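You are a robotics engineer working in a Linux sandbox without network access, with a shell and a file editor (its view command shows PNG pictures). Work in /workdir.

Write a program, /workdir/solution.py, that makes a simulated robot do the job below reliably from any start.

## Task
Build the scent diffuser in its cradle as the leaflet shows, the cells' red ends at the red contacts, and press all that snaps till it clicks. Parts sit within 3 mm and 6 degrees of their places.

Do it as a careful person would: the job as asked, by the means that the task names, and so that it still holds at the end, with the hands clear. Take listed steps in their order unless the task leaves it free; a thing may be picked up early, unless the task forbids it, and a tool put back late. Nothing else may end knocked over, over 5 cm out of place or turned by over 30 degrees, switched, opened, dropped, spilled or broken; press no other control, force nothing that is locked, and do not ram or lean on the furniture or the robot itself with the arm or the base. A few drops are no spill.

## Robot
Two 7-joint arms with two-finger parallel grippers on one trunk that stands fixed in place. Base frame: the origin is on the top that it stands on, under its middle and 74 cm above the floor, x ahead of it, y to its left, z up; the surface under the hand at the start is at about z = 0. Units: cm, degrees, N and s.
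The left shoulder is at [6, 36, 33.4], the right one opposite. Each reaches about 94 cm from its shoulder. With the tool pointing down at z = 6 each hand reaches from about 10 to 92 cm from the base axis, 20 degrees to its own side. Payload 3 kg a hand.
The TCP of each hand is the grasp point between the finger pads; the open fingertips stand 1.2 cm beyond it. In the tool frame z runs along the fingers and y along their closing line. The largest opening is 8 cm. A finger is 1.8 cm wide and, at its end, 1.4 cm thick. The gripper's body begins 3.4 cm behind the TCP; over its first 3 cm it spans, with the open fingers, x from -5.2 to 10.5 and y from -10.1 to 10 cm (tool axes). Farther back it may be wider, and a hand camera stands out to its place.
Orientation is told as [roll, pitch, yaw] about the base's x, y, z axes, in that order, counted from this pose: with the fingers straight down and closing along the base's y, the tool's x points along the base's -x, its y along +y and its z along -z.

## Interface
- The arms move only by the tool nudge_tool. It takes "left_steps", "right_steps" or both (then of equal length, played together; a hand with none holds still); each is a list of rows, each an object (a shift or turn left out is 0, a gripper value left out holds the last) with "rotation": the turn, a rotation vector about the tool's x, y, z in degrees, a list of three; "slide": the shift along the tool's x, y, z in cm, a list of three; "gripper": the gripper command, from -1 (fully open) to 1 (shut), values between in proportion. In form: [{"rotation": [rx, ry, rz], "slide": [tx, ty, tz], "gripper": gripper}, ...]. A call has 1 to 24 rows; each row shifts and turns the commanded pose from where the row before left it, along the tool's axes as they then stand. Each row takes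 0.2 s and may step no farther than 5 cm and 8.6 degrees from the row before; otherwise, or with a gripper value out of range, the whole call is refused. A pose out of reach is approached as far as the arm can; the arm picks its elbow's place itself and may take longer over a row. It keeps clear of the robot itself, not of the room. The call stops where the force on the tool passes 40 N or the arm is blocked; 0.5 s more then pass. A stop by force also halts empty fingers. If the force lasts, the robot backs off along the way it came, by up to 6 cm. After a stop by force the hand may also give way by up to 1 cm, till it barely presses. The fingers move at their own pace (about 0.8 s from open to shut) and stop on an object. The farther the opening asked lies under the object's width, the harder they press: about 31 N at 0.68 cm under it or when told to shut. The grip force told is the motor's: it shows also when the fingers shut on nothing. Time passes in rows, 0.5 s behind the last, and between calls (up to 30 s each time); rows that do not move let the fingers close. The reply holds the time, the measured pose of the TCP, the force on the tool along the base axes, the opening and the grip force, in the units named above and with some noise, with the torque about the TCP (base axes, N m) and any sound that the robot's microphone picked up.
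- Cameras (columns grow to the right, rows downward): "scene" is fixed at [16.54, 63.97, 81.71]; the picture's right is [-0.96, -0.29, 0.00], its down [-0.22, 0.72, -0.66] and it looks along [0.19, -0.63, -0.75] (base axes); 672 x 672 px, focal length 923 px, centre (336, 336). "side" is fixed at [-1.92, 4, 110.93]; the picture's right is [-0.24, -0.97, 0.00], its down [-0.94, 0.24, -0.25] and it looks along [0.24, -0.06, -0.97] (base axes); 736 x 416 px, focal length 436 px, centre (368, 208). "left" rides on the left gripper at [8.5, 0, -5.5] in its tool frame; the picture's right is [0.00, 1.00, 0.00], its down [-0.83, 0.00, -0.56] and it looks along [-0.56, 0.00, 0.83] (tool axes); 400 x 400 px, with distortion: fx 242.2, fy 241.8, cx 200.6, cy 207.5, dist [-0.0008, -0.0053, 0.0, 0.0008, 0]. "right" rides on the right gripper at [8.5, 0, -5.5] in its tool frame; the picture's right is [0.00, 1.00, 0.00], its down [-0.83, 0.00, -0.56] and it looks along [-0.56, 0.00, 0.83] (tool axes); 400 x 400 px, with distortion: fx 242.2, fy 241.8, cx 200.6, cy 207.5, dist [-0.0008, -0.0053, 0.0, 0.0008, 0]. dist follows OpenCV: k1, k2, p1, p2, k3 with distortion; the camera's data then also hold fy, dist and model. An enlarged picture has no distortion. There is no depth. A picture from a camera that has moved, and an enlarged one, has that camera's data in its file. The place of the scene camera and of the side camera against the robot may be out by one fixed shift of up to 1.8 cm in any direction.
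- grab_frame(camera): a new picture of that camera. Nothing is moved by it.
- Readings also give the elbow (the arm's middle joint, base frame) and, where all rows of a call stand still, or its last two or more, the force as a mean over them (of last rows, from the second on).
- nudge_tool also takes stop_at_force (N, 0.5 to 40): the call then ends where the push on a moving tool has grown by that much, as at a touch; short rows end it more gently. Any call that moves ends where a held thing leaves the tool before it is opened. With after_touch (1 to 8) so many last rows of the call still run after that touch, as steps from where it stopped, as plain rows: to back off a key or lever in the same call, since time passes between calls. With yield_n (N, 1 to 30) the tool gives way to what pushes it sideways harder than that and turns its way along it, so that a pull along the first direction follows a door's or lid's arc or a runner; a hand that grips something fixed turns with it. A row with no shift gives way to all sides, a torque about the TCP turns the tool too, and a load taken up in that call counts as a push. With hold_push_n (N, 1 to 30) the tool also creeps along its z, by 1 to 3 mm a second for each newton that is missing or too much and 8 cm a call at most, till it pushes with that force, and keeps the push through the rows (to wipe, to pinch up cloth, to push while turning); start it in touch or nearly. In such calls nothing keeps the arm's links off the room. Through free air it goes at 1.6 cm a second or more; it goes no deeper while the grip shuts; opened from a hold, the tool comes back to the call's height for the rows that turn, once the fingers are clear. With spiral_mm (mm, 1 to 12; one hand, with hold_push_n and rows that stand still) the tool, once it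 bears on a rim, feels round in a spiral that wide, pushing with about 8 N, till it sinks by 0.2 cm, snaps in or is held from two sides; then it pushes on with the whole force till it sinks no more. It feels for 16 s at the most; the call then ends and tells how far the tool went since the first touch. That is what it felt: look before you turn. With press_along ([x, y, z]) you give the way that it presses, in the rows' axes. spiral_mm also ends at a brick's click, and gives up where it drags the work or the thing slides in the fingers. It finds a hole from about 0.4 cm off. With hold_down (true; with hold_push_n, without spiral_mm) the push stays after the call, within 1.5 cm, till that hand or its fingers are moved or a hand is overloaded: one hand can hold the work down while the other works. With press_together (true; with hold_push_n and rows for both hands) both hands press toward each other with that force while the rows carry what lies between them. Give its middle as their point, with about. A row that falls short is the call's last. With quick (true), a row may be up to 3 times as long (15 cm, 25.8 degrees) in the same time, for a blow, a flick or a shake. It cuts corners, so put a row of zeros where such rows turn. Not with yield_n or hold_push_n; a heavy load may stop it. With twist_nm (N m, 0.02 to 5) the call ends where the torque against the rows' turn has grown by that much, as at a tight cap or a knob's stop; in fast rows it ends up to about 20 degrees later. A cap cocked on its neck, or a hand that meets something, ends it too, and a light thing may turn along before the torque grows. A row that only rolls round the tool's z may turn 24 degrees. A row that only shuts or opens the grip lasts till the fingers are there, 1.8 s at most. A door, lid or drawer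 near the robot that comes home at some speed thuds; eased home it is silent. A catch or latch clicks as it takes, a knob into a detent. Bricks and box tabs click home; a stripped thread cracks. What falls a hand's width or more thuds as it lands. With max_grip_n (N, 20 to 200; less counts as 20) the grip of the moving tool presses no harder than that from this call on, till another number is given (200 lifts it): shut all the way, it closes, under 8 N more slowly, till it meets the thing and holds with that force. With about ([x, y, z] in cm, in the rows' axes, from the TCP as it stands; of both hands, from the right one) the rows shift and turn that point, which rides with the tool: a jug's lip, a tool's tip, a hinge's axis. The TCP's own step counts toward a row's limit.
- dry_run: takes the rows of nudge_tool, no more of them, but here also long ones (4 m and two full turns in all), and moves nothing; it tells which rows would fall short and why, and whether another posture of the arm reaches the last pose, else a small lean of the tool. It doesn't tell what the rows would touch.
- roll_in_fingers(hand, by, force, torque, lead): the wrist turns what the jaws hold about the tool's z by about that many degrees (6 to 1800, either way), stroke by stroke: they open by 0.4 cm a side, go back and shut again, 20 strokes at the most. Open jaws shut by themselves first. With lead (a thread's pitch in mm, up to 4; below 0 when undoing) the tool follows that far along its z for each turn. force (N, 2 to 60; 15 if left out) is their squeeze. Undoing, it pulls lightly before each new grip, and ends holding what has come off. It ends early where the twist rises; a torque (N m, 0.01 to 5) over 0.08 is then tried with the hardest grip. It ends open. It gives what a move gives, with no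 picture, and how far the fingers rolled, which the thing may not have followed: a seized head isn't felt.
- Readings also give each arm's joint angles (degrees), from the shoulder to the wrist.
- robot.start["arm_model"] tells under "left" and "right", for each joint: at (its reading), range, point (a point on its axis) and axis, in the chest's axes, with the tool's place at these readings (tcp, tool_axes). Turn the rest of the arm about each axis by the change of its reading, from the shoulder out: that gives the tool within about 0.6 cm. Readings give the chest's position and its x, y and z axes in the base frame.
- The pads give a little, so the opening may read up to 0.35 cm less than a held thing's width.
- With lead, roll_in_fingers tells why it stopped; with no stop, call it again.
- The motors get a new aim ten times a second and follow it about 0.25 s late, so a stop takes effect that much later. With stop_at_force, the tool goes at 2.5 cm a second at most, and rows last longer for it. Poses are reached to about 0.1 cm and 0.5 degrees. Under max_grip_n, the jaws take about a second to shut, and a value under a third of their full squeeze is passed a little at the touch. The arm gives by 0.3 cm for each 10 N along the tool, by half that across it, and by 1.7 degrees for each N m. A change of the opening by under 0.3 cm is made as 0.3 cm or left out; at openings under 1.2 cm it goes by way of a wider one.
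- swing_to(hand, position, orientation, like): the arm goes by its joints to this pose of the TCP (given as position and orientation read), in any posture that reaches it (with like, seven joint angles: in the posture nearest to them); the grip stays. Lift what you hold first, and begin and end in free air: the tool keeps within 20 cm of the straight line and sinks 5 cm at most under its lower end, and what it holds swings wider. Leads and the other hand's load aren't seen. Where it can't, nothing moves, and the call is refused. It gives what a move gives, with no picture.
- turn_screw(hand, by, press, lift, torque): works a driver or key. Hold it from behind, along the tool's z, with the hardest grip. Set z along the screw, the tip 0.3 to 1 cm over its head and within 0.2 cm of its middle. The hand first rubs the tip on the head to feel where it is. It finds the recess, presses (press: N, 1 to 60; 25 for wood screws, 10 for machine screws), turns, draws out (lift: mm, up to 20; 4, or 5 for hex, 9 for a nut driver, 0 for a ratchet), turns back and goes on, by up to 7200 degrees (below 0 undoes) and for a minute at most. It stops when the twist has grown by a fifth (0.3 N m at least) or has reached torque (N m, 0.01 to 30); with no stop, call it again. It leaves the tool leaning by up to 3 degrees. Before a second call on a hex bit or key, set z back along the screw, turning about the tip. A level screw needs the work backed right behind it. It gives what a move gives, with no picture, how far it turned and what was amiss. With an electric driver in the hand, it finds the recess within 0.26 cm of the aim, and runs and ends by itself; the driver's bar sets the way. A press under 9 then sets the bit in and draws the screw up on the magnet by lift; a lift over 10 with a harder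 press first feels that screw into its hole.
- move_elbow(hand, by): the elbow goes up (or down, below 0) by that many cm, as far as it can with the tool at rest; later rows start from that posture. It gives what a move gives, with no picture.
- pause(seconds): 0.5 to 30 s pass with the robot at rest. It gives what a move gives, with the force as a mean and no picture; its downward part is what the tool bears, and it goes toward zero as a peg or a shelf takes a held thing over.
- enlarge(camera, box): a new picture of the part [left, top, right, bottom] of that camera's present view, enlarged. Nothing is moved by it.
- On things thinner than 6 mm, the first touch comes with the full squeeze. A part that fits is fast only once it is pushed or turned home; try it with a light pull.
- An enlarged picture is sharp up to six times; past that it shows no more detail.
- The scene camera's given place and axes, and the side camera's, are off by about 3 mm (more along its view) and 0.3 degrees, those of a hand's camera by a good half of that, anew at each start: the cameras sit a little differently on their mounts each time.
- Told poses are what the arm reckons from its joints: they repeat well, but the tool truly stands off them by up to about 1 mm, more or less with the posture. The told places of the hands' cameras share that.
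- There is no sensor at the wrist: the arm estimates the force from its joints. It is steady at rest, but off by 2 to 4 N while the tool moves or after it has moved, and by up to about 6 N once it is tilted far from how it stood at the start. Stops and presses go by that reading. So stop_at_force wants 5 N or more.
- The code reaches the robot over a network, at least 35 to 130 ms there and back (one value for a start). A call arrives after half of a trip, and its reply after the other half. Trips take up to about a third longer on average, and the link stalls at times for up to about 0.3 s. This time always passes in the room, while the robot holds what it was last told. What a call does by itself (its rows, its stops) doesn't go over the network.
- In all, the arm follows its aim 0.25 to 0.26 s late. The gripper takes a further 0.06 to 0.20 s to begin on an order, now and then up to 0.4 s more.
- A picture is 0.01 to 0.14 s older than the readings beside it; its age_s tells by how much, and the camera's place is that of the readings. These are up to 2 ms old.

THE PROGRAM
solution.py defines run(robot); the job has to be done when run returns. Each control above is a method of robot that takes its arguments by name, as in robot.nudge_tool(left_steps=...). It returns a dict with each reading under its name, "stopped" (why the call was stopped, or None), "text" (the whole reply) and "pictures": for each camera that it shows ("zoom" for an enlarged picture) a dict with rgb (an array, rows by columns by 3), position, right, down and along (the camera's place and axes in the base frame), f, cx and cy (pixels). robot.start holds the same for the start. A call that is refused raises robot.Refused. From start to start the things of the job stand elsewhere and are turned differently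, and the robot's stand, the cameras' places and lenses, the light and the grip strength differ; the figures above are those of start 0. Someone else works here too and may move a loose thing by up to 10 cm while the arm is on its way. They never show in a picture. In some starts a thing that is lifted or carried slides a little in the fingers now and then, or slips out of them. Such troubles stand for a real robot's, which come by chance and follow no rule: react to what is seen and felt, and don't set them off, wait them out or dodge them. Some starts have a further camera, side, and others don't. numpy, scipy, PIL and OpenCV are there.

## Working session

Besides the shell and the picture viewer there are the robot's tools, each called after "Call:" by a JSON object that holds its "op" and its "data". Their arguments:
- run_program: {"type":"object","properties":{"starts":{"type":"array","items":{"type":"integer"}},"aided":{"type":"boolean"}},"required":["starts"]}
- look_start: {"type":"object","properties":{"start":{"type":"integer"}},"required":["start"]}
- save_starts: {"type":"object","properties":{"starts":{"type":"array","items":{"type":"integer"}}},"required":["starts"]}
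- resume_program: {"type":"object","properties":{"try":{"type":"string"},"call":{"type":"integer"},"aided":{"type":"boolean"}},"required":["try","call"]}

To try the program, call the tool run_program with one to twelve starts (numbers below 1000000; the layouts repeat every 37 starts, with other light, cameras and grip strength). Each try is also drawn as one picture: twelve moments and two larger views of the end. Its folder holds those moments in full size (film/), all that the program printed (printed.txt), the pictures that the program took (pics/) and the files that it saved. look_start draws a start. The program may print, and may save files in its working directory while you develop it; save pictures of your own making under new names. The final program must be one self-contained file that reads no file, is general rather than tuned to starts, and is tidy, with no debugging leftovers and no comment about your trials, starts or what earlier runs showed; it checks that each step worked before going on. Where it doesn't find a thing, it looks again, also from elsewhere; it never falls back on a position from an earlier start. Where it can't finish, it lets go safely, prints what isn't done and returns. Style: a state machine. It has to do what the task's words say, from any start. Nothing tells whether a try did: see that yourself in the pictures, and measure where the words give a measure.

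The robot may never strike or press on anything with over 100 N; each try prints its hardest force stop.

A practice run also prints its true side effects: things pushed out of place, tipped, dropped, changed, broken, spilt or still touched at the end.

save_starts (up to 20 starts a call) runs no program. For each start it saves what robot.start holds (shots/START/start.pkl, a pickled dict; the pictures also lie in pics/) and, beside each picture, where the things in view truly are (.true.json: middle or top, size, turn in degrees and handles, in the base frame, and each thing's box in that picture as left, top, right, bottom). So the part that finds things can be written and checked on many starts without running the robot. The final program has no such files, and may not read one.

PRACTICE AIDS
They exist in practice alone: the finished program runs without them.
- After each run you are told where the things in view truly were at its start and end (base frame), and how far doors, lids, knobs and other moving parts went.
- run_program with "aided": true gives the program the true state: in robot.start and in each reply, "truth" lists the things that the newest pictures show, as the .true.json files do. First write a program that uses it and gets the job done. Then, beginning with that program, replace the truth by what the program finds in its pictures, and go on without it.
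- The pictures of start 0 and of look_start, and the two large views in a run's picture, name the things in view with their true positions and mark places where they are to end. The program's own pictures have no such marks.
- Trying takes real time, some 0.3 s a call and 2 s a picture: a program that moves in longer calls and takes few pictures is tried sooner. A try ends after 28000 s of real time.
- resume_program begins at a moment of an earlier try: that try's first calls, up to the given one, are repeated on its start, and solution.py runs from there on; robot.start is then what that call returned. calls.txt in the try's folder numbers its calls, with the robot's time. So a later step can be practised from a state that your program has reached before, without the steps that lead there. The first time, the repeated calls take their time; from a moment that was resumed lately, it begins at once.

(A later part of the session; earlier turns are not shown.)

```bash
cd /workdir && cat src/f_finding.py src/g_bench.py
```

```text
# ----------------------------------------------------------------------------
# Finding things by colour and outline
# ----------------------------------------------------------------------------

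ANY = (-9, 9)
COLOURS = {  # ranges of log brightness, blueness and greenness, counted from the table's
    "table": ((-9, 0.6), (-0.27, 0.45), (-0.13, 0.13)),
    "neutral": (ANY, (-0.9, -0.27), (-0.15, 0.15)),
    "dark": ((-9, 0.3), (-0.9, -0.27), (-0.15, 0.15)),
    "grey": ((-0.3, 0.8), (-0.9, -0.3), (-0.15, 0.15)),
    "hazy": ((0.15, 1.2), (-0.7, -0.17), (-0.15, 0.15)),
    "pale": ((0.25, 9), (-1.0, -0.3), (-0.15, 0.15)),
    "white": ((0.55, 9), (-1.0, -0.3), (-0.15, 0.15)),
    "not white": ((-9, 0.4), ANY, ANY),
    "orange": (ANY, (-9, -1.0), (-0.22, 0.22)),
    "red": (ANY, (-9, -0.85), (-9, -0.22)),
    "lime": (ANY, (-9, -0.75), (0.28, 9)),
    "green": (ANY, (-0.75, -0.05), (0.2, 9)),
    "teal": (ANY, (-0.05, 0.7), (0.17, 9)),
}
BITS = {name: 1 << k for k, name in enumerate(["seen", *COLOURS])}


def colour_bits(picture):
    """For each pixel the colours that it may be; none where the hand is in the way."""
    red, green, blue = np.log(picture.soft + 6).transpose(2, 0, 1)
    tone = np.dstack([(red + green + blue) / 3, blue - red, green - (red + blue) / 2])
    bluish = (np.abs(tone[..., 1] - 0.74) < 0.41) & (np.abs(tone[..., 2]) < 0.15)
    tone -= np.median(tone[bluish], axis=0) if bluish.mean() > 0.02 else (np.median(tone[..., 0]) - 0.8, 0.55, 0.02)
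    bits = np.full(bluish.shape, BITS["seen"], np.uint16)
    for name, ranges in COLOURS.items():
        low, high = np.transpose(ranges)
        bits[cv2.inRange(tone, low.astype(float), high.astype(float)) > 0] |= BITS[name]
    coarse = np.dstack(np.meshgrid(*(np.linspace(0, size - 1, 80) for size in picture.size)))
    hand = hidden_by([picture.hand], picture.on_plane(coarse, 0).reshape(-1, 3), picture.eye, 0.15)
    bits[cv2.resize(hand.reshape(80, 80).astype(np.float32), tuple(picture.size)) > 0] = 0
    return bits


class Grid:
    """Square cells over the table; the pose is that of the first cell."""

    def __init__(self, pose, extent, cell):
        self.pose, self.cell = pose, cell
        self.size = tuple(int(length / cell) + 1 for length in extent)

    def lay(self, image, picture, z):
        """The picture's image as it falls on the cells at this height."""
        lens = np.array([[picture.f, 0, picture.centre[0]], [0, picture.f, picture.centre[1]], [0, 0, 1]])
        cells = np.c_[self.pose[:3, :2] * self.cell, self.pose[:3, 3] + z * UP - picture.eye]
        return cv2.warpPerspective(image, lens @ picture.pose[:3, :3].T @ cells, self.size,
                                   flags=cv2.INTER_NEAREST | cv2.WARP_INVERSE_MAP)

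    def places(self, rows, columns, z=0.0):
        return carry(self.pose, np.stack(np.broadcast_arrays(columns * self.cell, rows * self.cell, z), -1))


def disc(radius):
    return cv2.getStructuringElement(cv2.MORPH_ELLIPSE, (2 * int(round(radius)) + 1,) * 2)


def outline(points):
    return cv2.convexHull(np.round(np.asarray(points)[:, :2] * 16).astype(np.int32))


class Finder:
    """Looks for things on the table in a set of pictures."""

    def __init__(self, pictures, grid):
        self.pictures, self.grid, self.shares = pictures, grid, {}
        self.bits = [colour_bits(picture) for picture in pictures]

    def share(self, colour, z):
        """For each cell the share of its views that show the colour, and whether it is seen at all."""
        key = colour, round(z * 4) / 4
        if key not in self.shares:
            hits, seen = np.zeros((2, *self.grid.size[::-1]), np.float32)
            for picture, bits in zip(self.pictures, self.bits):
                laid = self.grid.lay(bits, picture, key[1])
                hits += (laid & BITS[colour]) > 0
                seen += laid > 0
            self.shares[key] = hits / np.maximum(seen, 1), np.minimum(seen, 1)
        return self.shares[key]

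    @staticmethod
    def mean_under(mask, layer):
        values, seen = (cv2.filter2D(image, -1, mask / np.float32(mask.sum()), borderType=cv2.BORDER_CONSTANT)
                        for image in layer)
        return np.clip(values / np.maximum(seen, 0.6), 0, 1)

    def likeness(self, kind, pose):
        """For each cell how well the colours there suit the kind, lying as in the pose."""
        cell, points = self.grid.cell, carry(pose, kind.shape.skin)
        half = int(np.abs(points[:, :2]).max() / cell) + 6
        foot = cv2.fillConvexPoly(np.zeros((2 * half + 1,) * 2, np.uint8), outline(points / cell + half), 1, shift=4)
        inside, ring = cv2.erode(foot, disc(1)), cv2.dilate(foot, disc(4)) - cv2.dilate(foot, disc(1))
        own, (table, seen) = self.share(kind.colour, points[:, 2].mean()), self.share("table", 0)
        score = self.mean_under(inside, own) * (1 - 0.7 * self.mean_under(ring, own))
        score *= 0.2 + 0.8 * self.mean_under(ring, (np.minimum(2.5 * table, 1), seen)) ** 2
        for colour, group in itertools.groupby(kind.marks, lambda mark: mark[0]):
            patches = np.zeros_like(foot)
            for _, middle, radius in group:
                x, y, z = carry(pose, middle)
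                cv2.circle(patches, (round(x / cell) + half, round(y / cell) + half), round(radius / cell), 1, -1)
            score *= 0.25 + 0.75 * self.mean_under(patches, self.share(colour, z))
        return score

    def guesses(self, kind, count):
        """The likeliest poses of the kind, with their scores."""
        found = []
        for rest in kind.rests:
            period = kind.period if rest[2, 2] > 0.9 else 180
            size = np.abs(carry(rest, kind.shape.skin)[:, :2]).max()
            yaws = np.arange(0, period, np.clip(35 / size, 4, 15)) if period > 72 else [0]
            best, turns = np.zeros((2, *self.grid.size[::-1]), np.float32)
            for yaw in yaws:
                score = self.likeness(kind, flat(yaw=yaw) @ rest)
                turns[score > best] = yaw
                best = np.maximum(best, score)
            for _ in range(count):
                row, column = np.unravel_index(best.argmax(), best.shape)
                place = self.grid.places(row, column)
                found.append((float(best[row, column]), flat(*place, turns[row, column]) @ rest))
                cv2.circle(best, (int(column), int(row)), int(max(0.7 * size, 1.2) / self.grid.cell), 0, -1)
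        return sorted(found, key=lambda guess: -guess[0])

    def nearest_pictures(self, points):
        showing = [picture for picture in self.pictures if picture.shows(picture.project(points)[0]).mean() > 0.15]
        return sorted(showing, key=lambda picture: np.linalg.norm(picture.eye - points.mean(0)))[:5]

    def examine(self, kind, score, pose, propped=False):
        pictures = self.nearest_pictures(carry(pose, kind.shape.skin))
        fit = fit_propped(kind, raised(pose, 0.4), 0.3, pictures) if propped else fit_resting(kind, pose, 0.3, pictures)
        return Thing(kind, fit.pose if propped else levelled(kind, fit.pose), score * fit.support)

    def find(self, kinds, known=()):
        """One thing for each entry of the list, as far as they show; no two in one place."""
        candidates = []
        for kind in dict.fromkeys(kinds):
            guesses = self.guesses(kind, kinds.count(kind) + 3)
            least = max(0.04, 0.3 * guesses[kinds.count(kind) - 1][0])
            candidates += [self.examine(kind, score, pose) for score, pose in guesses if score > least]
        wanted, found = list(kinds), []
        for thing in sorted(candidates, key=lambda thing: -thing.rating):
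            rivals = [other for other in [*known, *found] if {thing.kind, other.kind} != {CELL, RACK}]
            if thing.kind in wanted and thing.rating > 0.03 and all(overlap(thing, other) < 0.3 for other in rivals):
                wanted.remove(thing.kind)
                found.append(thing)
        return [self.examine(thing.kind, 1, thing.pose, True) if props_under(thing, [*known, *found]) else thing
                for thing in found]


def levelled(kind, pose):
    """The nearest pose in which the thing lies flat on the table."""
    rest = max((*kind.rests, END_OVER_END), key=lambda rest: rest[2, :3] @ pose[2, :3])
    return flat(*(pose @ inverse(rest))[:2, 3], 0, heading((pose @ inverse(rest))[:3, 0])) @ rest


def fit_resting(kind, pose, doubt, pictures, blockers=()):
    pose = levelled(kind, pose)
    spin, turns = 15 * doubt, [0]
    if kind.period == 72:
        spin, turns = 7, [0, 18, 36, -18]
    elif kind.period == 0 and abs(pose[2, 2]) > 0.9:
        spin = 0.01
    cov = spread((doubt, doubt, 0.06), (0.15, 0.15, spin))
    return best_fit(fit_shape(kind.shape, pose @ flat(yaw=by), cov, pictures, blockers) for by in turns)


def fit_propped(kind, pose, doubt, pictures, blockers=()):
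    """Fits a thing that is round about its x and lies on something."""
    return fit_shape(kind.shape, pose, spread([doubt] * 3, (0.01, 20 * doubt, 15 * doubt), pose[:3, :3]), pictures, blockers)


def overlap(a, b):
    """The share of the smaller footprint that lies in the other."""
    hulls = [cv2.convexHull(thing.points()[:, :2].astype(np.float32)) for thing in (a, b)]
    return cv2.intersectConvexConvex(*hulls)[0] / min(map(cv2.contourArea, hulls))


def props_under(thing, others):
    return [other for other in others if thing.kind is CELL and other.kind is RACK and overlap(thing, other) > 0.01]

# ----------------------------------------------------------------------------
# Where everything is, and how much room the hand has
# ----------------------------------------------------------------------------

LEAFLET_SLOPE = 2.14
TRUNK = Group((Shape().post(5.2, (0, 7)).box((-8, 7), both(2.8), (7, 10.7)), np.eye(4)),
              (Shape().lathe([(2, 0), (5, 36)]), frame((0, 0, 10), turn((0, -12, 0))))).skin[::2]
PEDESTAL = Shape().lathe([(8.3, 0), (8.3, 13), (6.6, 17), (6.6, 30)]).skin[::4]   # as far as the robot keeps off an arm's foot


def run_sums(values, inside):
    """Along each row, the sum of the values since the row last was not inside."""
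    total = np.cumsum(values, axis=1)
    return total - np.maximum.accumulate(np.where(inside, 0, total), axis=1)


class Room:
    """The table, and as points whatever stands on or behind it besides the known things."""

    def __init__(self, finder, things, hands):
        self.finder = finder
        self.masks = [self.open_table(picture, bits, things) for picture, bits in zip(finder.pictures, finder.bits)]
        self.grid = self.table_grid()
        self.bare = self.seen_through(self.grid, 0)
        cells = self.grid.places(*np.indices(self.bare.shape))
        under_robot = np.any([np.linalg.norm(cells[..., :2] - hand.shoulder[:2], axis=2) < 24 for hand in hands], axis=0)
        under_robot |= np.linalg.norm(cells[..., :2], axis=2) < 15
        heights = self.heights(ndimage.binary_opening(~self.bare & ~under_robot, np.ones((2, 2))))
        heights[:, -1] = 60
        lowest = ndimage.minimum_filter(heights, 3)
        layers = [cells[::2][((heights >= z) & (lowest <= z))[::2]] + z * UP for z in range(1, 61)]
        self.points = np.vstack([TRUNK, *(PEDESTAL + hand.shoulder * (1, 1, 0) for hand in hands), *layers])
        del self.finder, self.masks

    @staticmethod
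    def open_table(picture, bits, things):
        mask = ((bits & BITS["table"]) > 0).astype(np.uint8)
        for thing in things:
            pixels, depth = picture.project(thing.points())
            if depth.min() > 5:
                cv2.fillConvexPoly(mask, outline(pixels), 1, shift=4)
                cv2.polylines(mask, [outline(pixels)], True, 1, int(1.4 * picture.f / depth.mean()) + 1, shift=4)
        return mask

    def seen_through(self, grid, z):
        return np.any([grid.lay(mask, picture, z) for picture, mask in zip(self.finder.pictures, self.masks)], axis=0)

    def table_grid(self):
        """A grid over the table top whose rows run away from the robot."""
        wide = Grid(flat(-60, -160), (200, 320), 0.5)
        labels, _ = ndimage.label(ndimage.binary_opening(self.seen_through(wide, 0), iterations=3))
        table = wide.places(*np.nonzero(labels == np.bincount(labels[labels > 0]).argmax()))
        middle, size, angle = cv2.minAreaRect(table[:, :2].astype(np.float32))
        size = np.array(size[::-1] if round(angle / 90) % 2 else size) - 3
        return Grid(flat(*middle, 0, wrapped(angle, 90)) @ flat(*(-size / 2)), size, 0.5)

    def heights(self, solid):
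        """A leaflet leans back from its foot, a carton rises straight; neither is where the table shows through."""
        behind = run_sums(solid, solid) * self.grid.cell
        brown = np.sum([self.grid.lay(bits & BITS["orange"], picture, 0) > 0
                        for picture, bits in zip(self.finder.pictures, self.finder.bits)], axis=0) > 0
        carton = run_sums(brown & (behind < 2), solid) > 1
        limit = ndimage.maximum_filter(np.where(carton, np.inf, LEAFLET_SLOPE * behind), (3, 1))
        heights = np.zeros(solid.shape)
        for z in range(29):
            solid = solid & (limit > z) & ~self.seen_through(self.grid, z)
            heights += solid
        return heights


def gap_between(boxes, pose, points):
    """The least distance, up to 3 cm, of the points from the boxes that ride with the pose; below 0 inside one."""
    local = carry(inverse(pose), points)
    local = local[((local > boxes[:, 0].min(0) - 3) & (local < boxes[:, 1].max(0) + 3)).all(1)]
    outside = np.maximum(boxes[:, 0] - local[:, None], local[:, None] - boxes[:, 1])
    distance = np.linalg.norm(np.maximum(outside, 0), axis=2) + np.minimum(outside.max(2), 0)
    return float(distance.min(initial=3.0))


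def lowest_corners(boxes, pose):
    return pose[2, 3] + (boxes * pose[2, :3]).min(1).sum(1)


class Bench:
    """The loose parts, the fixtures, and the work with what is built so far."""

    def __init__(self):
        self.room, self.work, self.loose, self.fixtures = None, None, [], []
        self.built = [Thing(CRADLE, flat(z=-CRADLE_FLOOR))]
        self.sleeve_trials = []   # for each end of the sleeve that was tried, how high the cap rested on it

    def note(self, found, room):
        """Takes in what a survey has found."""
        self.room, self.sleeve_trials = room, []
        self.loose = [thing for thing in found if thing.kind not in (CRADLE, RACK)]
        self.fixtures = [thing for thing in found if thing.kind is RACK] or self.fixtures
        for thing in found:
            if thing.kind is CRADLE:
                self.work = flat(*thing.pose[:2, 3], CRADLE_FLOOR, wrapped(heading(thing.pose[:3, 0]) + 90, 180) - 90)

    def sleeve_needs_trial(self):
        trials = self.sleeve_trials
        settled = len(trials) > 1 or any(height > CATCH_HEIGHT / 2 for height in trials)
        return not settled and any(thing.upright() for thing in self.all_of(SLEEVE))

    def note_trial(self, height):
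        """The sleeve stands on its head if the cap sank past where the catch would be, or deeper than at the other end."""
        if height < (self.sleeve_trials or [CATCH_HEIGHT / 2])[0]:
            sleeve = self.all_of(SLEEVE)[0]
            sleeve.pose = sleeve.pose @ END_OVER_END
        self.sleeve_trials.append(height)

    def all_of(self, kind):
        return [thing for thing in self.loose if thing.kind is kind]

    def seat(self, step):
        return (self.all_of(SLEEVE)[0].pose if step is TRIAL else self.work) @ flat(*step.seat)

    def assembly(self):
        return Group(*(thing.body() for thing in self.built))

    def placed(self):
        return [Thing(thing.kind, self.work @ thing.pose) for thing in self.built]

    def surroundings(self, places, but=None):
        """What is near these places, for telling gaps: the room's points and those of the things."""
        things = [thing.points() for thing in self.placed() + self.fixtures + self.loose if thing is not but]
        low, high = np.min(places, axis=0)[:2] - 28, np.max(places, axis=0)[:2] + 28
        return Surroundings(*(points[((points[:, :2] > low) & (points[:, :2] < high)).all(1)]
                              for points in (self.room.points, np.vstack(things))))


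@dataclass
class Surroundings:
    room: np.ndarray
    things: np.ndarray

    def gap(self, boxes, pose):
        """The room is known less exactly than the things, so it counts as nearer."""
        low = lowest_corners(boxes, pose).min() - 3
        room, things = (points[points[:, 2] > low] for points in (self.room, self.things))
        return min(gap_between(boxes, pose, room) - 0.5, gap_between(boxes, pose, things))
```

```bash
cd /workdir && cat src/h_planning.py; cat dev/hooks.py
```

```text
# ----------------------------------------------------------------------------
# Choosing grips, places and ways
# ----------------------------------------------------------------------------

FINGER_PLAY = 0.7       # how much wider than a part the fingers open round it
STAGING_COST = 5.0      # of putting a part down on the way and taking it anew
LEANING_COST = 1.5      # of seating a part with the tool not upright
AWKWARD = 4.0           # the cost from which a pickup counts as hard
CARRYING_HEIGHT = 4.2   # of whatever is lowest on the hand
WAISTS = [(0, 99), (38, 99), (38, 62), (38, 54), (38, 46), (36, 38)]   # distances from the shoulder on a way
FRONTS = (-99, 26, 34)                                                 # and how far ahead of the trunk it keeps


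@dataclass
class Nudge:
    """How far the tool may stand off a grip, since the closing fingers draw the part into it."""
    aside: float = 0
    skew: float = 0
    play: float = FINGER_PLAY

    def cost(self):
        return abs(self.aside) / 2 + abs(self.skew) / 15 + 3 * (FINGER_PLAY - self.play)

    def opening(self, width):
        cosine, sine = polar(1.0, abs(self.skew))
        return (width + 1.5 * FINGER_WIDTH * sine) / cosine + 2 * abs(self.aside) + self.play

    def applied(self, tools):
        turned = flat(yaw=self.skew) @ tools
        turned[..., 3] = tools[..., 3]
        return turned @ flat(y=self.aside)


PLAIN = [Nudge()]
NARROW = PLAIN + [Nudge(play=0.4)]
NUDGES = NARROW + [Nudge(aside, skew) for aside in range(-3, 4) for skew in range(-24, 25, 8) if aside or skew]


@dataclass
class Pickup:
    cost: float
    hand: Hand
    thing: Thing
    twin: np.ndarray
    grip: Grip
    nudge: Nudge

    def origin(self):
        return self.thing.pose @ self.twin

    def tool(self):
        return self.nudge.applied(self.origin() @ self.grip.pose)

    def opening(self):
        return self.nudge.opening(self.grip.width)


@dataclass
class Destination:
    cost: float = np.inf
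    pose: np.ndarray = None   # on the table, or for a seat the twin of it
    seat: bool = False


def effort(hand, tools, lift=5.0):
    """The cost of working at these tool poses and above them."""
    strain = np.maximum(hand.strain(tools), hand.strain(raised(tools, lift)))
    level, down = np.abs(tools[..., 2, 1]) < 0.3, -tools[..., 2, 2]
    return np.where((strain < 1) & level & (down > 0.55), strain ** 2 / 2 + 4 * strain ** 16 + 4 * (1 - down), np.inf)


def tightness(near, tool, opening, least=0.1):
    """The cost of having little room at this tool pose."""
    boxes = hand_boxes(min(opening, WIDE_OPEN))
    corners = lowest_corners(boxes, tool)
    if corners[FINGERS].min() < -0.05 or corners[PALM].min() < 0.7:
        return np.inf
    gap = near.gap(boxes, tool) - least
    return np.inf if gap < 0 else 0.1 * max(0, 2 - gap) ** 2 + 5 * max(0, 1 - gap / 0.4) ** 2


def cheapest(options, default=None):
    return min((option for option in options if option and np.isfinite(option.cost)), key=lambda option: option.cost, default=default)


class Planner:
    """Plans one step of the leaflet for the bench as it is now."""

    def __init__(self, bench, hands, step):
        self.bench, self.hands, self.step, self.kind = bench, hands, step, step.kind
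        self.twins = self.kind.twins
        if self.kind is SLEEVE and not bench.sleeve_trials:
            self.twins = np.vstack([self.twins, END_OVER_END @ self.twins])
        self.seatings = {}

    def pickups(self, thing, usable, nudges=PLAIN):
        """For each of the usable hands and grips the best way to take the thing."""
        near, own = self.bench.surroundings([thing.pose[:3, 3]], but=thing), thing.points()
        for hand, grip in usable:
            fitting = [nudge for nudge in nudges if nudge.opening(grip.width) < WIDE_OPEN]
            tools = np.array([nudge.applied(thing.pose @ self.twins @ grip.pose) for nudge in fitting])
            costs, best = effort(hand, tools) + [[nudge.cost()] for nudge in fitting], None
            for n, k in zip(*np.unravel_index(np.argsort(costs, axis=None), costs.shape)):
                if costs[n, k] >= (best.cost if best else np.inf):
                    break
                cost = costs[n, k] + tightness(near, tools[n, k], fitting[n].opening(grip.width))
                if np.isfinite(cost) and fitting[n].aside:
                    cost += tightness(near, tools[n, k], grip.width) / 2
                if np.isfinite(cost) and gap_between(hand_boxes(grip.width)[PALM], tools[n, k], own) > 0.3:
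                    best = cheapest([best, Pickup(cost, hand, thing, self.twins[k], grip, fitting[n])])
            if best:
                yield best

    def seating(self, hand, grip):
        """The best twin of the seat for a part that is held so."""
        if (hand, grip) not in self.seatings:
            seat = raised(self.bench.seat(self.step), self.step.let_go)
            tools, near = seat @ self.kind.twins @ grip.pose, self.bench.surroundings([seat[:3, 3]])
            costs, best = effort(hand, tools, self.step.depth + 4) + (0 if grip.final else np.inf), np.inf
            costs += (angle_between(grip.pose[:3, 2], -UP) > 1) * LEANING_COST
            for k in np.argsort(costs):
                costs[k] += tightness(near, tools[k], grip.width + FINGER_PLAY, -0.25) / 2 if costs[k] < best else np.inf
                best = min(best, costs[k])
            self.seatings[hand, grip] = Destination(best, self.kind.twins[costs.argmin()], True)
        return self.seatings[hand, grip]

    def onward(self, pose):
        """The hands and grips that get a part on from lying like this, each with what it costs after the pickup."""
        everything = list(itertools.product(self.hands, self.kind.grips))
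        if pose[2, 2] > 0.9:
            costs = {(hand, grip): self.seating(hand, grip).cost for hand, grip in everything}
            return {way: cost for way, cost in costs.items() if cost < min(costs.values()) + 3}
        return {(hand, grip): STAGING_COST + 2 for hand, grip in everything if -0.9 < grip.pose[2, 2] < -0.55 and not grip.final}

    def free_poses(self, rest):
        """Poses on the table with room round the part, and that room."""
        room = self.bench.room
        free = np.pad(room.bare[1:-1, 1:-1], 1)
        for thing in self.bench.placed() + self.bench.fixtures + self.bench.loose:
            column, row, _ = np.round(carry(inverse(room.grid.pose), thing.points()) / room.grid.cell).astype(int).T
            free[row.clip(0, free.shape[0] - 1), column.clip(0, free.shape[1] - 1)] = False
        space = ndimage.distance_transform_edt(free) * room.grid.cell
        rows, columns = np.nonzero(space[::7, ::7] > 3)
        places = np.array([flat(*place) for place in room.grid.places(7 * rows, 7 * columns)])
        poses = (places[:, None] @ np.array([flat(yaw=yaw) @ rest for yaw in range(0, 360, 20)])).reshape(-1, 4, 4)
        foot = self.kind.shape.skin[::len(self.kind.shape.skin) // 40 + 1]
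        under = (inverse(room.grid.pose) @ poses @ np.c_[foot, np.ones(len(foot))].T)[:, 1::-1] / room.grid.cell
        margin = ndimage.map_coordinates(space, under.transpose(1, 0, 2), order=1).min(1)
        return poses[margin > 2], margin[margin > 2]

    @cached_property
    def spots(self):
        """Free poses on the table, with a first guess of the cost of going on from each."""
        found = []
        for rest in self.kind.rests:
            poses, margin = self.free_poses(rest)
            guess = np.full(len(poses), np.inf)
            twins = self.kind.twins[::1 if self.kind.period else 3] if rest[2, 2] > 0.9 else [np.eye(4)]
            for ((hand, grip), cost), twin in itertools.product(self.onward(rest).items(), twins):
                guess = np.minimum(guess, effort(hand, poses @ (twin @ grip.pose)) + cost)
            found.append((poses, guess + 3 / margin))
        return [np.concatenate(column) for column in zip(*found)]

    def staging(self, hand, grip, origin):
        """The best place to put the part down so that it can be taken anew."""
        poses, guess = self.spots
        costs = guess + effort(hand, poses @ grip.pose) + 0.015 * np.linalg.norm(poses[:, :3, 3] - origin, axis=1)
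        best = Destination()
        for _ in range(200):
            k = costs.argmin()
            if STAGING_COST + costs[k] >= best.cost:
                break
            near = self.bench.surroundings([poses[k, :3, 3]])
            cost = STAGING_COST + costs[k] + tightness(near, poses[k] @ grip.pose, grip.width + 2, least=0.4)
            if cost < best.cost:
                onward = self.onward(poses[k])
                again = [pickup.cost + onward[pickup.hand, pickup.grip] for pickup in self.pickups(Thing(self.kind, poses[k]), onward)]
                cost += max(0, min(again, default=np.inf) - guess[k])
                best = cheapest([best, Destination(cost, poses[k])], best)
            costs[np.abs(poses - poses[k]).max((1, 2)) < 0.7] = np.inf
        return best

    def destination(self, hand, grip, origin, ceiling=np.inf):
        seating = self.seating(hand, grip)
        if min(seating.cost, ceiling) < STAGING_COST + 1:
            return seating
        return cheapest([seating, self.staging(hand, grip, origin)], seating)

    def best_of(self, options, at_work):
        """The pickup that costs least with all that has to follow it."""
        best, least = None, np.inf
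        for pickup in sorted(options, key=lambda pickup: pickup.cost + min(self.seating(pickup.hand, pickup.grip).cost, 6)):
            cost = pickup.cost + 0.3 * (pickup.hand is not at_work)
            if cost < least:
                cost += self.destination(pickup.hand, pickup.grip, pickup.thing.pose[:3, 3], least - cost).cost
            if cost < least:
                best, least = pickup, cost
        return best

    def best_pickup(self, at_work):
        """Nudges are tried only where no plain grip is easy."""
        things, everything = self.bench.all_of(self.kind), list(itertools.product(self.hands, self.kind.grips))
        best = self.best_of([pickup for thing in things for pickup in self.pickups(thing, everything)], at_work)
        if best and best.cost < AWKWARD:
            return best
        return self.best_of([pickup for thing in things for pickup in self.pickups(
            thing, everything, NARROW if props_under(thing, self.bench.fixtures) else NUDGES)], at_work)


def ways(bench, hand, goal, boxes, floor):
    """Clear ways to the goal, the lowest first. Each is a list of legs: up, in, round the shoulder, out and down."""
    a, b = hand.round_shoulder(hand.pose), hand.round_shoulder(goal)
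    near = bench.surroundings([(max(FRONTS), goal[1, 3], 0)] + [pose[:3, 3] for pose in [hand.pose, *hand.arc(a, b)]])
    short = apart(hand.pose, goal)[0] < 3
    floor = min(a[2], b[2]) if short else floor - min(lowest_corners(boxes, pose).min() - pose[2, 3] for pose in (hand.pose, goal))
    options = {}
    for front, waist in itertools.product(FRONTS, WAISTS):
        hubs = [hand.round_shoulder(flat(x=max(0, front - pose[0, 3])) @ pose) for pose in (hand.pose, goal)]
        detour = 0
        for hub, pose in zip(hubs, (hand.pose, goal)):
            hub[0] = np.clip(hub[0], *waist)
            detour += apart(hand.pose_at(*hub), pose)[0]
        for height in max(floor, min(a[2], b[2])) + np.arange(0, 40, 2.5):
            tops = np.array([a, *hubs, b])
            tops[:, 2] = np.maximum(tops[:, 2], height)
            options[round(height + 0.15 * detour, 3)] = [a, *tops, b]
    margin = min(1.5, *(near.gap(boxes, pose) for pose in (hand.pose, goal))) - 0.1
    for cost in sorted(options):
        legs = [hand.arc(start, end) for start, end in itertools.pairwise(options[cost]) if np.abs(end - start).max() > 0.01]
        poses = [hand.pose] + sum(legs, [])
        if hand.strain(np.array(poses[1:] or poses)).max() > max(1.02, hand.strain(hand.pose)):
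            continue
        if all(near.gap(boxes, pose) > margin for pose in poses_between(poses)):
            yield legs


def poses_between(corners):
    for start, end in itertools.pairwise(corners):
        count = int(np.ceil((apart(start, end) / (2.0, 10.0)).max()))
        yield from (shifted(start, step_between(start, end) * (k + 1) / count) for k in range(count))
# development instrumentation, appended to the sources
import time,pickle,sys,os
np.set_printoptions(precision=2,suppress=True,linewidth=220)
LOG=open('log.txt','w',buffering=1); G={'n':0,'shot':0,'t':0,'quiet':0}
def log(*a): print(*a,file=LOG)
def draw(pic,bodies,blockers):
    im=np.clip(pic.rgb[:,:,::-1]*1.3,0,255).astype(np.uint8).copy()
    for sh,po in bodies:
        u=pic.project(visible_edges(sh,po,pic.eye,blockers)[0])[0]
        for q in u[pic.shows(u)]: cv2.circle(im,(int(q[0]*16),int(q[1]*16)),12,(0,255,255),-1,cv2.LINE_AA,4)
    return im
def pack(p): return dict(rgb=cv2.imencode('.png',p.rgb)[1],f=p.f,cx=p.centre[0]+.5,cy=p.centre[1]+.5,pose=p.pose,tool=p.hand[1],side='',opening=2*abs(p.hand[0].boxes[0][:,1]).min())
TN={'diffuser chassis':'chassis','small fan':'fan','battery cell':'cell','diffuser cover':'cover','scented tube bundle':'tube bundle'}
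SEEN={}
def tr(t): return f"{np.array(t['centre'])} y{t.get('yaw')} t{t.get('tilt')}"
def watch(r,call):
    b=G.get('b'); T=r.get('truth')
    if not T or not b: return
    h=b.hand; names={}
    for t in T: names.setdefault(TN.get(t['name'],t['name']),[]).append(t)
    G['truth']=names; mine=None
    if h and h.side+'_position' in r: h.read(r)
    if h and b.todo and b.held is not None and b.step.kind.name in names:
        mine=min(names[b.step.kind.name],key=lambda t:np.linalg.norm(t['centre']-h.pose[:3,3]))
        loc=carry(inverse(h.pose),mine['centre'])
        if call=='nudge_tool':
            if G.get('loc') is not None and np.linalg.norm(loc-G['loc'])>.24: log(f"     ~ slid #{G['n']} t{G['t']:.1f} (held {G['t']-G['t0']:.1f}s) {G['state']} {G['loc']} -> {loc} {tr(mine)} w{h.opening} tcp{h.pose[:3,3]}"); G['loc']=loc
            if G.get('loc') is None: G['loc']=loc; G['t0']=G['t']
    elif b.held is None: G['loc']=None
    for n,ts in names.items():
        old=SEEN.setdefault(n,[])
        for t in ts:
            if 'centre' not in t: continue
            c=np.array(t['centre']); full=len(old)>=(2 if n in('cell','fan retainer') else 1)
            d=[np.linalg.norm(c-o['centre']) for o in old]
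            if not full and min(d,default=9)>1: old.append(t); continue
            k=int(np.argmin(d))
            if t is mine: k=int(np.argmin([np.linalg.norm(h.pose[:3,3]-o['centre'])-99*o.get('mine',0) for o in old])); old[k]=dict(t,mine=1)
            elif old[k].get('mine'): old[k]=t
            elif d[k]>.45: log(f"     ~ moved #{G['n']} {G['state']} {n} {tr(old[k])} -> {tr(t)}"); old[k]=t
def told(b,name,at):
    ts=G.get('truth',{}).get(name)
    if not ts: return ''
    t=min(ts,key=lambda t:np.linalg.norm(t['centre']-at))
    return f"{carry(inverse(b.bench.work),t['centre'])} y{wrapped(t['yaw']-heading(b.bench.work[:3,0])):.0f} t{t['tilt']}"
def dump(b):
    B=b.bench; L=lambda ts:[(t.kind.name,t.pose) for t in ts]; R=B.room
    pickle.dump(dict(todo=len(b.todo),trials=B.sleeve_trials,work=B.work,loose=L(B.loose),fixtures=L(B.fixtures),built=L(B.built),room=(R.grid.pose,R.grid.cell,R.grid.size,R.bare,R.points.astype(np.float32)),hand=b.hand and b.hand.side,
        hands=[{k:v for k,v in vars(h).items() if k not in('robot','reply')} for h in b.hands],start={k:START[k] for k in('chest position','arm_model')}),open(f"state_{G['n']}.pkl",'wb'))
def restore(robot,path):
    D=pickle.load(open(path,'rb')); K={k.name:k for k in globals().values() if isinstance(k,Kind)}; L=lambda ts:[Thing(K[n],p) for n,p in ts]
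    r=Rec(robot); r.start=dict(robot.pause(seconds=.5),**D['start'],pictures={h['side']:h['lens'] for h in D['hands']}); START.update(D['start']); b=Builder(r); B=b.bench
    for h,d in zip(b.hands,D['hands']): vars(h).update(d); h.read(r.start); b.hand=h if h.side==D['hand'] else b.hand
    b.todo=b.todo[17-D['todo']:]; B.work,B.loose,B.fixtures,B.built=D['work'],L(D['loose']),L(D['fixtures']),L(D['built'])
    B.sleeve_trials=D.get('trials',[]); R=B.room=Room.__new__(Room); R.grid=Grid.__new__(Grid); R.grid.pose,R.grid.cell,R.grid.size,R.bare,R.points=D['room']
    return b
START={}
class Rec:
    def __init__(s,robot): s._r=robot; s.start=robot.start; s.Refused=robot.Refused
    def __getattr__(s,k):
        f=getattr(s._r,k)
        def g(**a):
            G['n']+=1; r=f(**a); G['t']=r.get('time_s',G['t'])
            extra={k:v for k,v in r.items() if not(k.startswith(('left_','right_','chest','left ','right ')) or k in('text','pictures','truth','time_s','stopped','stops so far','taken','elbow') or 'times; it has' in k or k.startswith('stopped in'))}
            if k=='dry_run':
                if 'fall short' in r['text']: log('     dry',len(list(a.values())[0]),r['text'].split('short: ')[1].split('; no clear')[0][:120])
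            elif r['stopped'] or extra or 'hold_push_n' in a:
                b=G.get('b'); h=b and b.hand; ex=''
                if h and k=='nudge_tool':
                    h.read(r); ex=f"F{np.array(r[h.side+'_wrist_force'])} w{h.opening}"
                    if b.seat is not None and b.held is not None and G['state']=='insert': ex+=f" off{(h.pose@b.held)[:3,3]-b.seat[:3,3]}"
                    elif G['state']=='press': ex+=f" z{h.pose[2,3]-b.seat[2,3]:.2f}"
                st=(r['stopped'] or '').split(';')[0].replace('the force on the tool changed by as much as was asked','touch').replace('stopped in ','')
                log('     #',G['n'],'push %g'%a['hold_push_n'] if 'hold_push_n' in a else '',st[:120],str(extra)[:200] if extra else '',ex)
            watch(r,k)
            return r
        return g
_fit=fit_shape
def fit_shape(shape,pose,cov,pictures,blockers=()):
    F=_fit(shape,pose,cov,pictures,blockers)
    F.args=(shape,pose,cov,pictures,blockers)
    fr=sys._getframe(1)
    if fr.f_code.co_name!='<genexpr>' and fr.f_code.co_name!='fit_propped': report(F,fr.f_code.co_name)
    return F
_best=best_fit
def best_fit(fits,lead=0.0):
    fits=list(fits); F=_best(fits,lead); who=sys._getframe(1).f_code.co_name
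    if who!='fit_resting': report(F,who,f" #{[f is F for f in fits].index(True)} of {np.array([f.support for f in fits])}" if F is not fits[0] or F.support<.45 else '')
    return F
def report(F,who,more=''):
    shape,pose,cov,pictures,blockers=F.args
    if G['state'] not in('survey',):
        G['shot']+=1; b=G['b']; tag=f"{G['shot']:03d}_{b.step.kind.name.split()[-1] if b.todo else 'end'}_{G['state']}_{who.split('_')[-1].strip('<>')}"
        d=step_between(pose,F.pose)
        if 'held' in who: d=(d.reshape(2,3)@b.hand.pose[:3,:3]).ravel()
        log(f"    {tag} s{F.support:.2f} n{F.count} p{len(pictures)} d{d}{more}")
        if pictures:
            ims=[draw(p,[(shape,F.pose)],blockers) for p in pictures]; c=min(3,len(ims)); ims+=[0*ims[0]]*(-len(ims)%c)
            cv2.imwrite(f'f{tag}.jpg',np.vstack([np.hstack(ims[i:i+c]) for i in range(0,len(ims),c)]))
            pickle.dump((pose,cov,F.pose,F.support,[pack(p) for p in pictures],[(getattr(sh,'name',None),po) for sh,po in blockers],[(t.kind.name,t.pose) for t in b.bench.built]),open(f'f{tag}.pkl','wb'))
_find=Finder.find
def find(self,kinds,known=()):
    t0=time.process_time(); found=_find(self,kinds,known); k=len([f for f in os.listdir('.') if f.startswith('survey')])
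    pickle.dump([[pack(p) for p in self.pictures[i:i+4]] for i in range(0,len(self.pictures),4)],open('survey.pkl' if not k else f'survey{k}.pkl','wb'))
    pickle.dump([(t.kind.name,t.pose) for t in found],open(f'found{k}.pkl','wb'))
    log(f'  found {len(found)}/{len(kinds)} in {time.process_time()-t0:.0f}s',' '.join(f"{t.kind.name.split()[-1]}({t.pose[0,3]:.0f},{t.pose[1,3]:.0f}){t.rating:.2f}" for t in found))
    return found
Finder.find=find
def run(robot):
    START.update(robot.start); b=G['b']=restore(robot,RESUME) if RESUME else Builder(Rec(robot)); state=b.plan if RESUME else b.prepare; t0=time.time(); last=None
    if 'patch' in globals(): state=patch(b) or state
    while state:
        G['state']=state.__name__
        if b.todo and b.todo[0] is not last: last=b.todo[0]; log(f'== step {17-len(b.todo)} {last.kind.name} call {G["n"]} t {G["t"]:.0f} real {time.time()-t0:.0f}')
        try:
            name=state.__name__; kn=b.step.kind.name
            if name=='plan': dump(b)
            state=state()
            if name in('check','set_down'): log('    TRUE',kn,told(b,kn,b.hand.pose[:3,3]),'clicked' if b.hand.clicked else '')
            if name=='plan' and state==b.approach: p=b.pickup; T=p.tool(); log(f'  plan {b.step.kind.name.split()[-1]} {p.hand.side} cost {p.cost:.1f} at {T[:3,3]} yaw {tool_yaw(T):.0f} lean {angle_between(T[:3,2],-UP):.0f} final {p.grip.final} call {G["n"]}')
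            if name=='try_on': log('    TRIAL',np.round(b.bench.sleeve_trials,3).tolist(),told(b,'clear sleeve',b.hand.pose[:3,3]))
            if name=='carry': d=b.destination; log(f'  carry cost {d.cost:.1f}','seat' if d.seat else f'stage {d.pose[:3,3]}',b.hand.reply[b.hand.side+'_joint angles'])
        except (Mishap,robot.Refused) as m:
            log(f'  !! {G["state"]}: {m} call {G["n"]} t {G["t"]:.0f}',b.hand and (b.hand.pose[:3,3],b.hand.opening,b.hand.reply[b.hand.side+'_joint angles'])); 
            state=b.after(m)
    log(f'END todo {len(b.todo)} call {G["n"]} t {G["t"]:.0f} real {time.time()-t0:.0f}')
    import resource; log('cpu',time.process_time(),'MB',resource.getrusage(0).ru_maxrss//1024)
```

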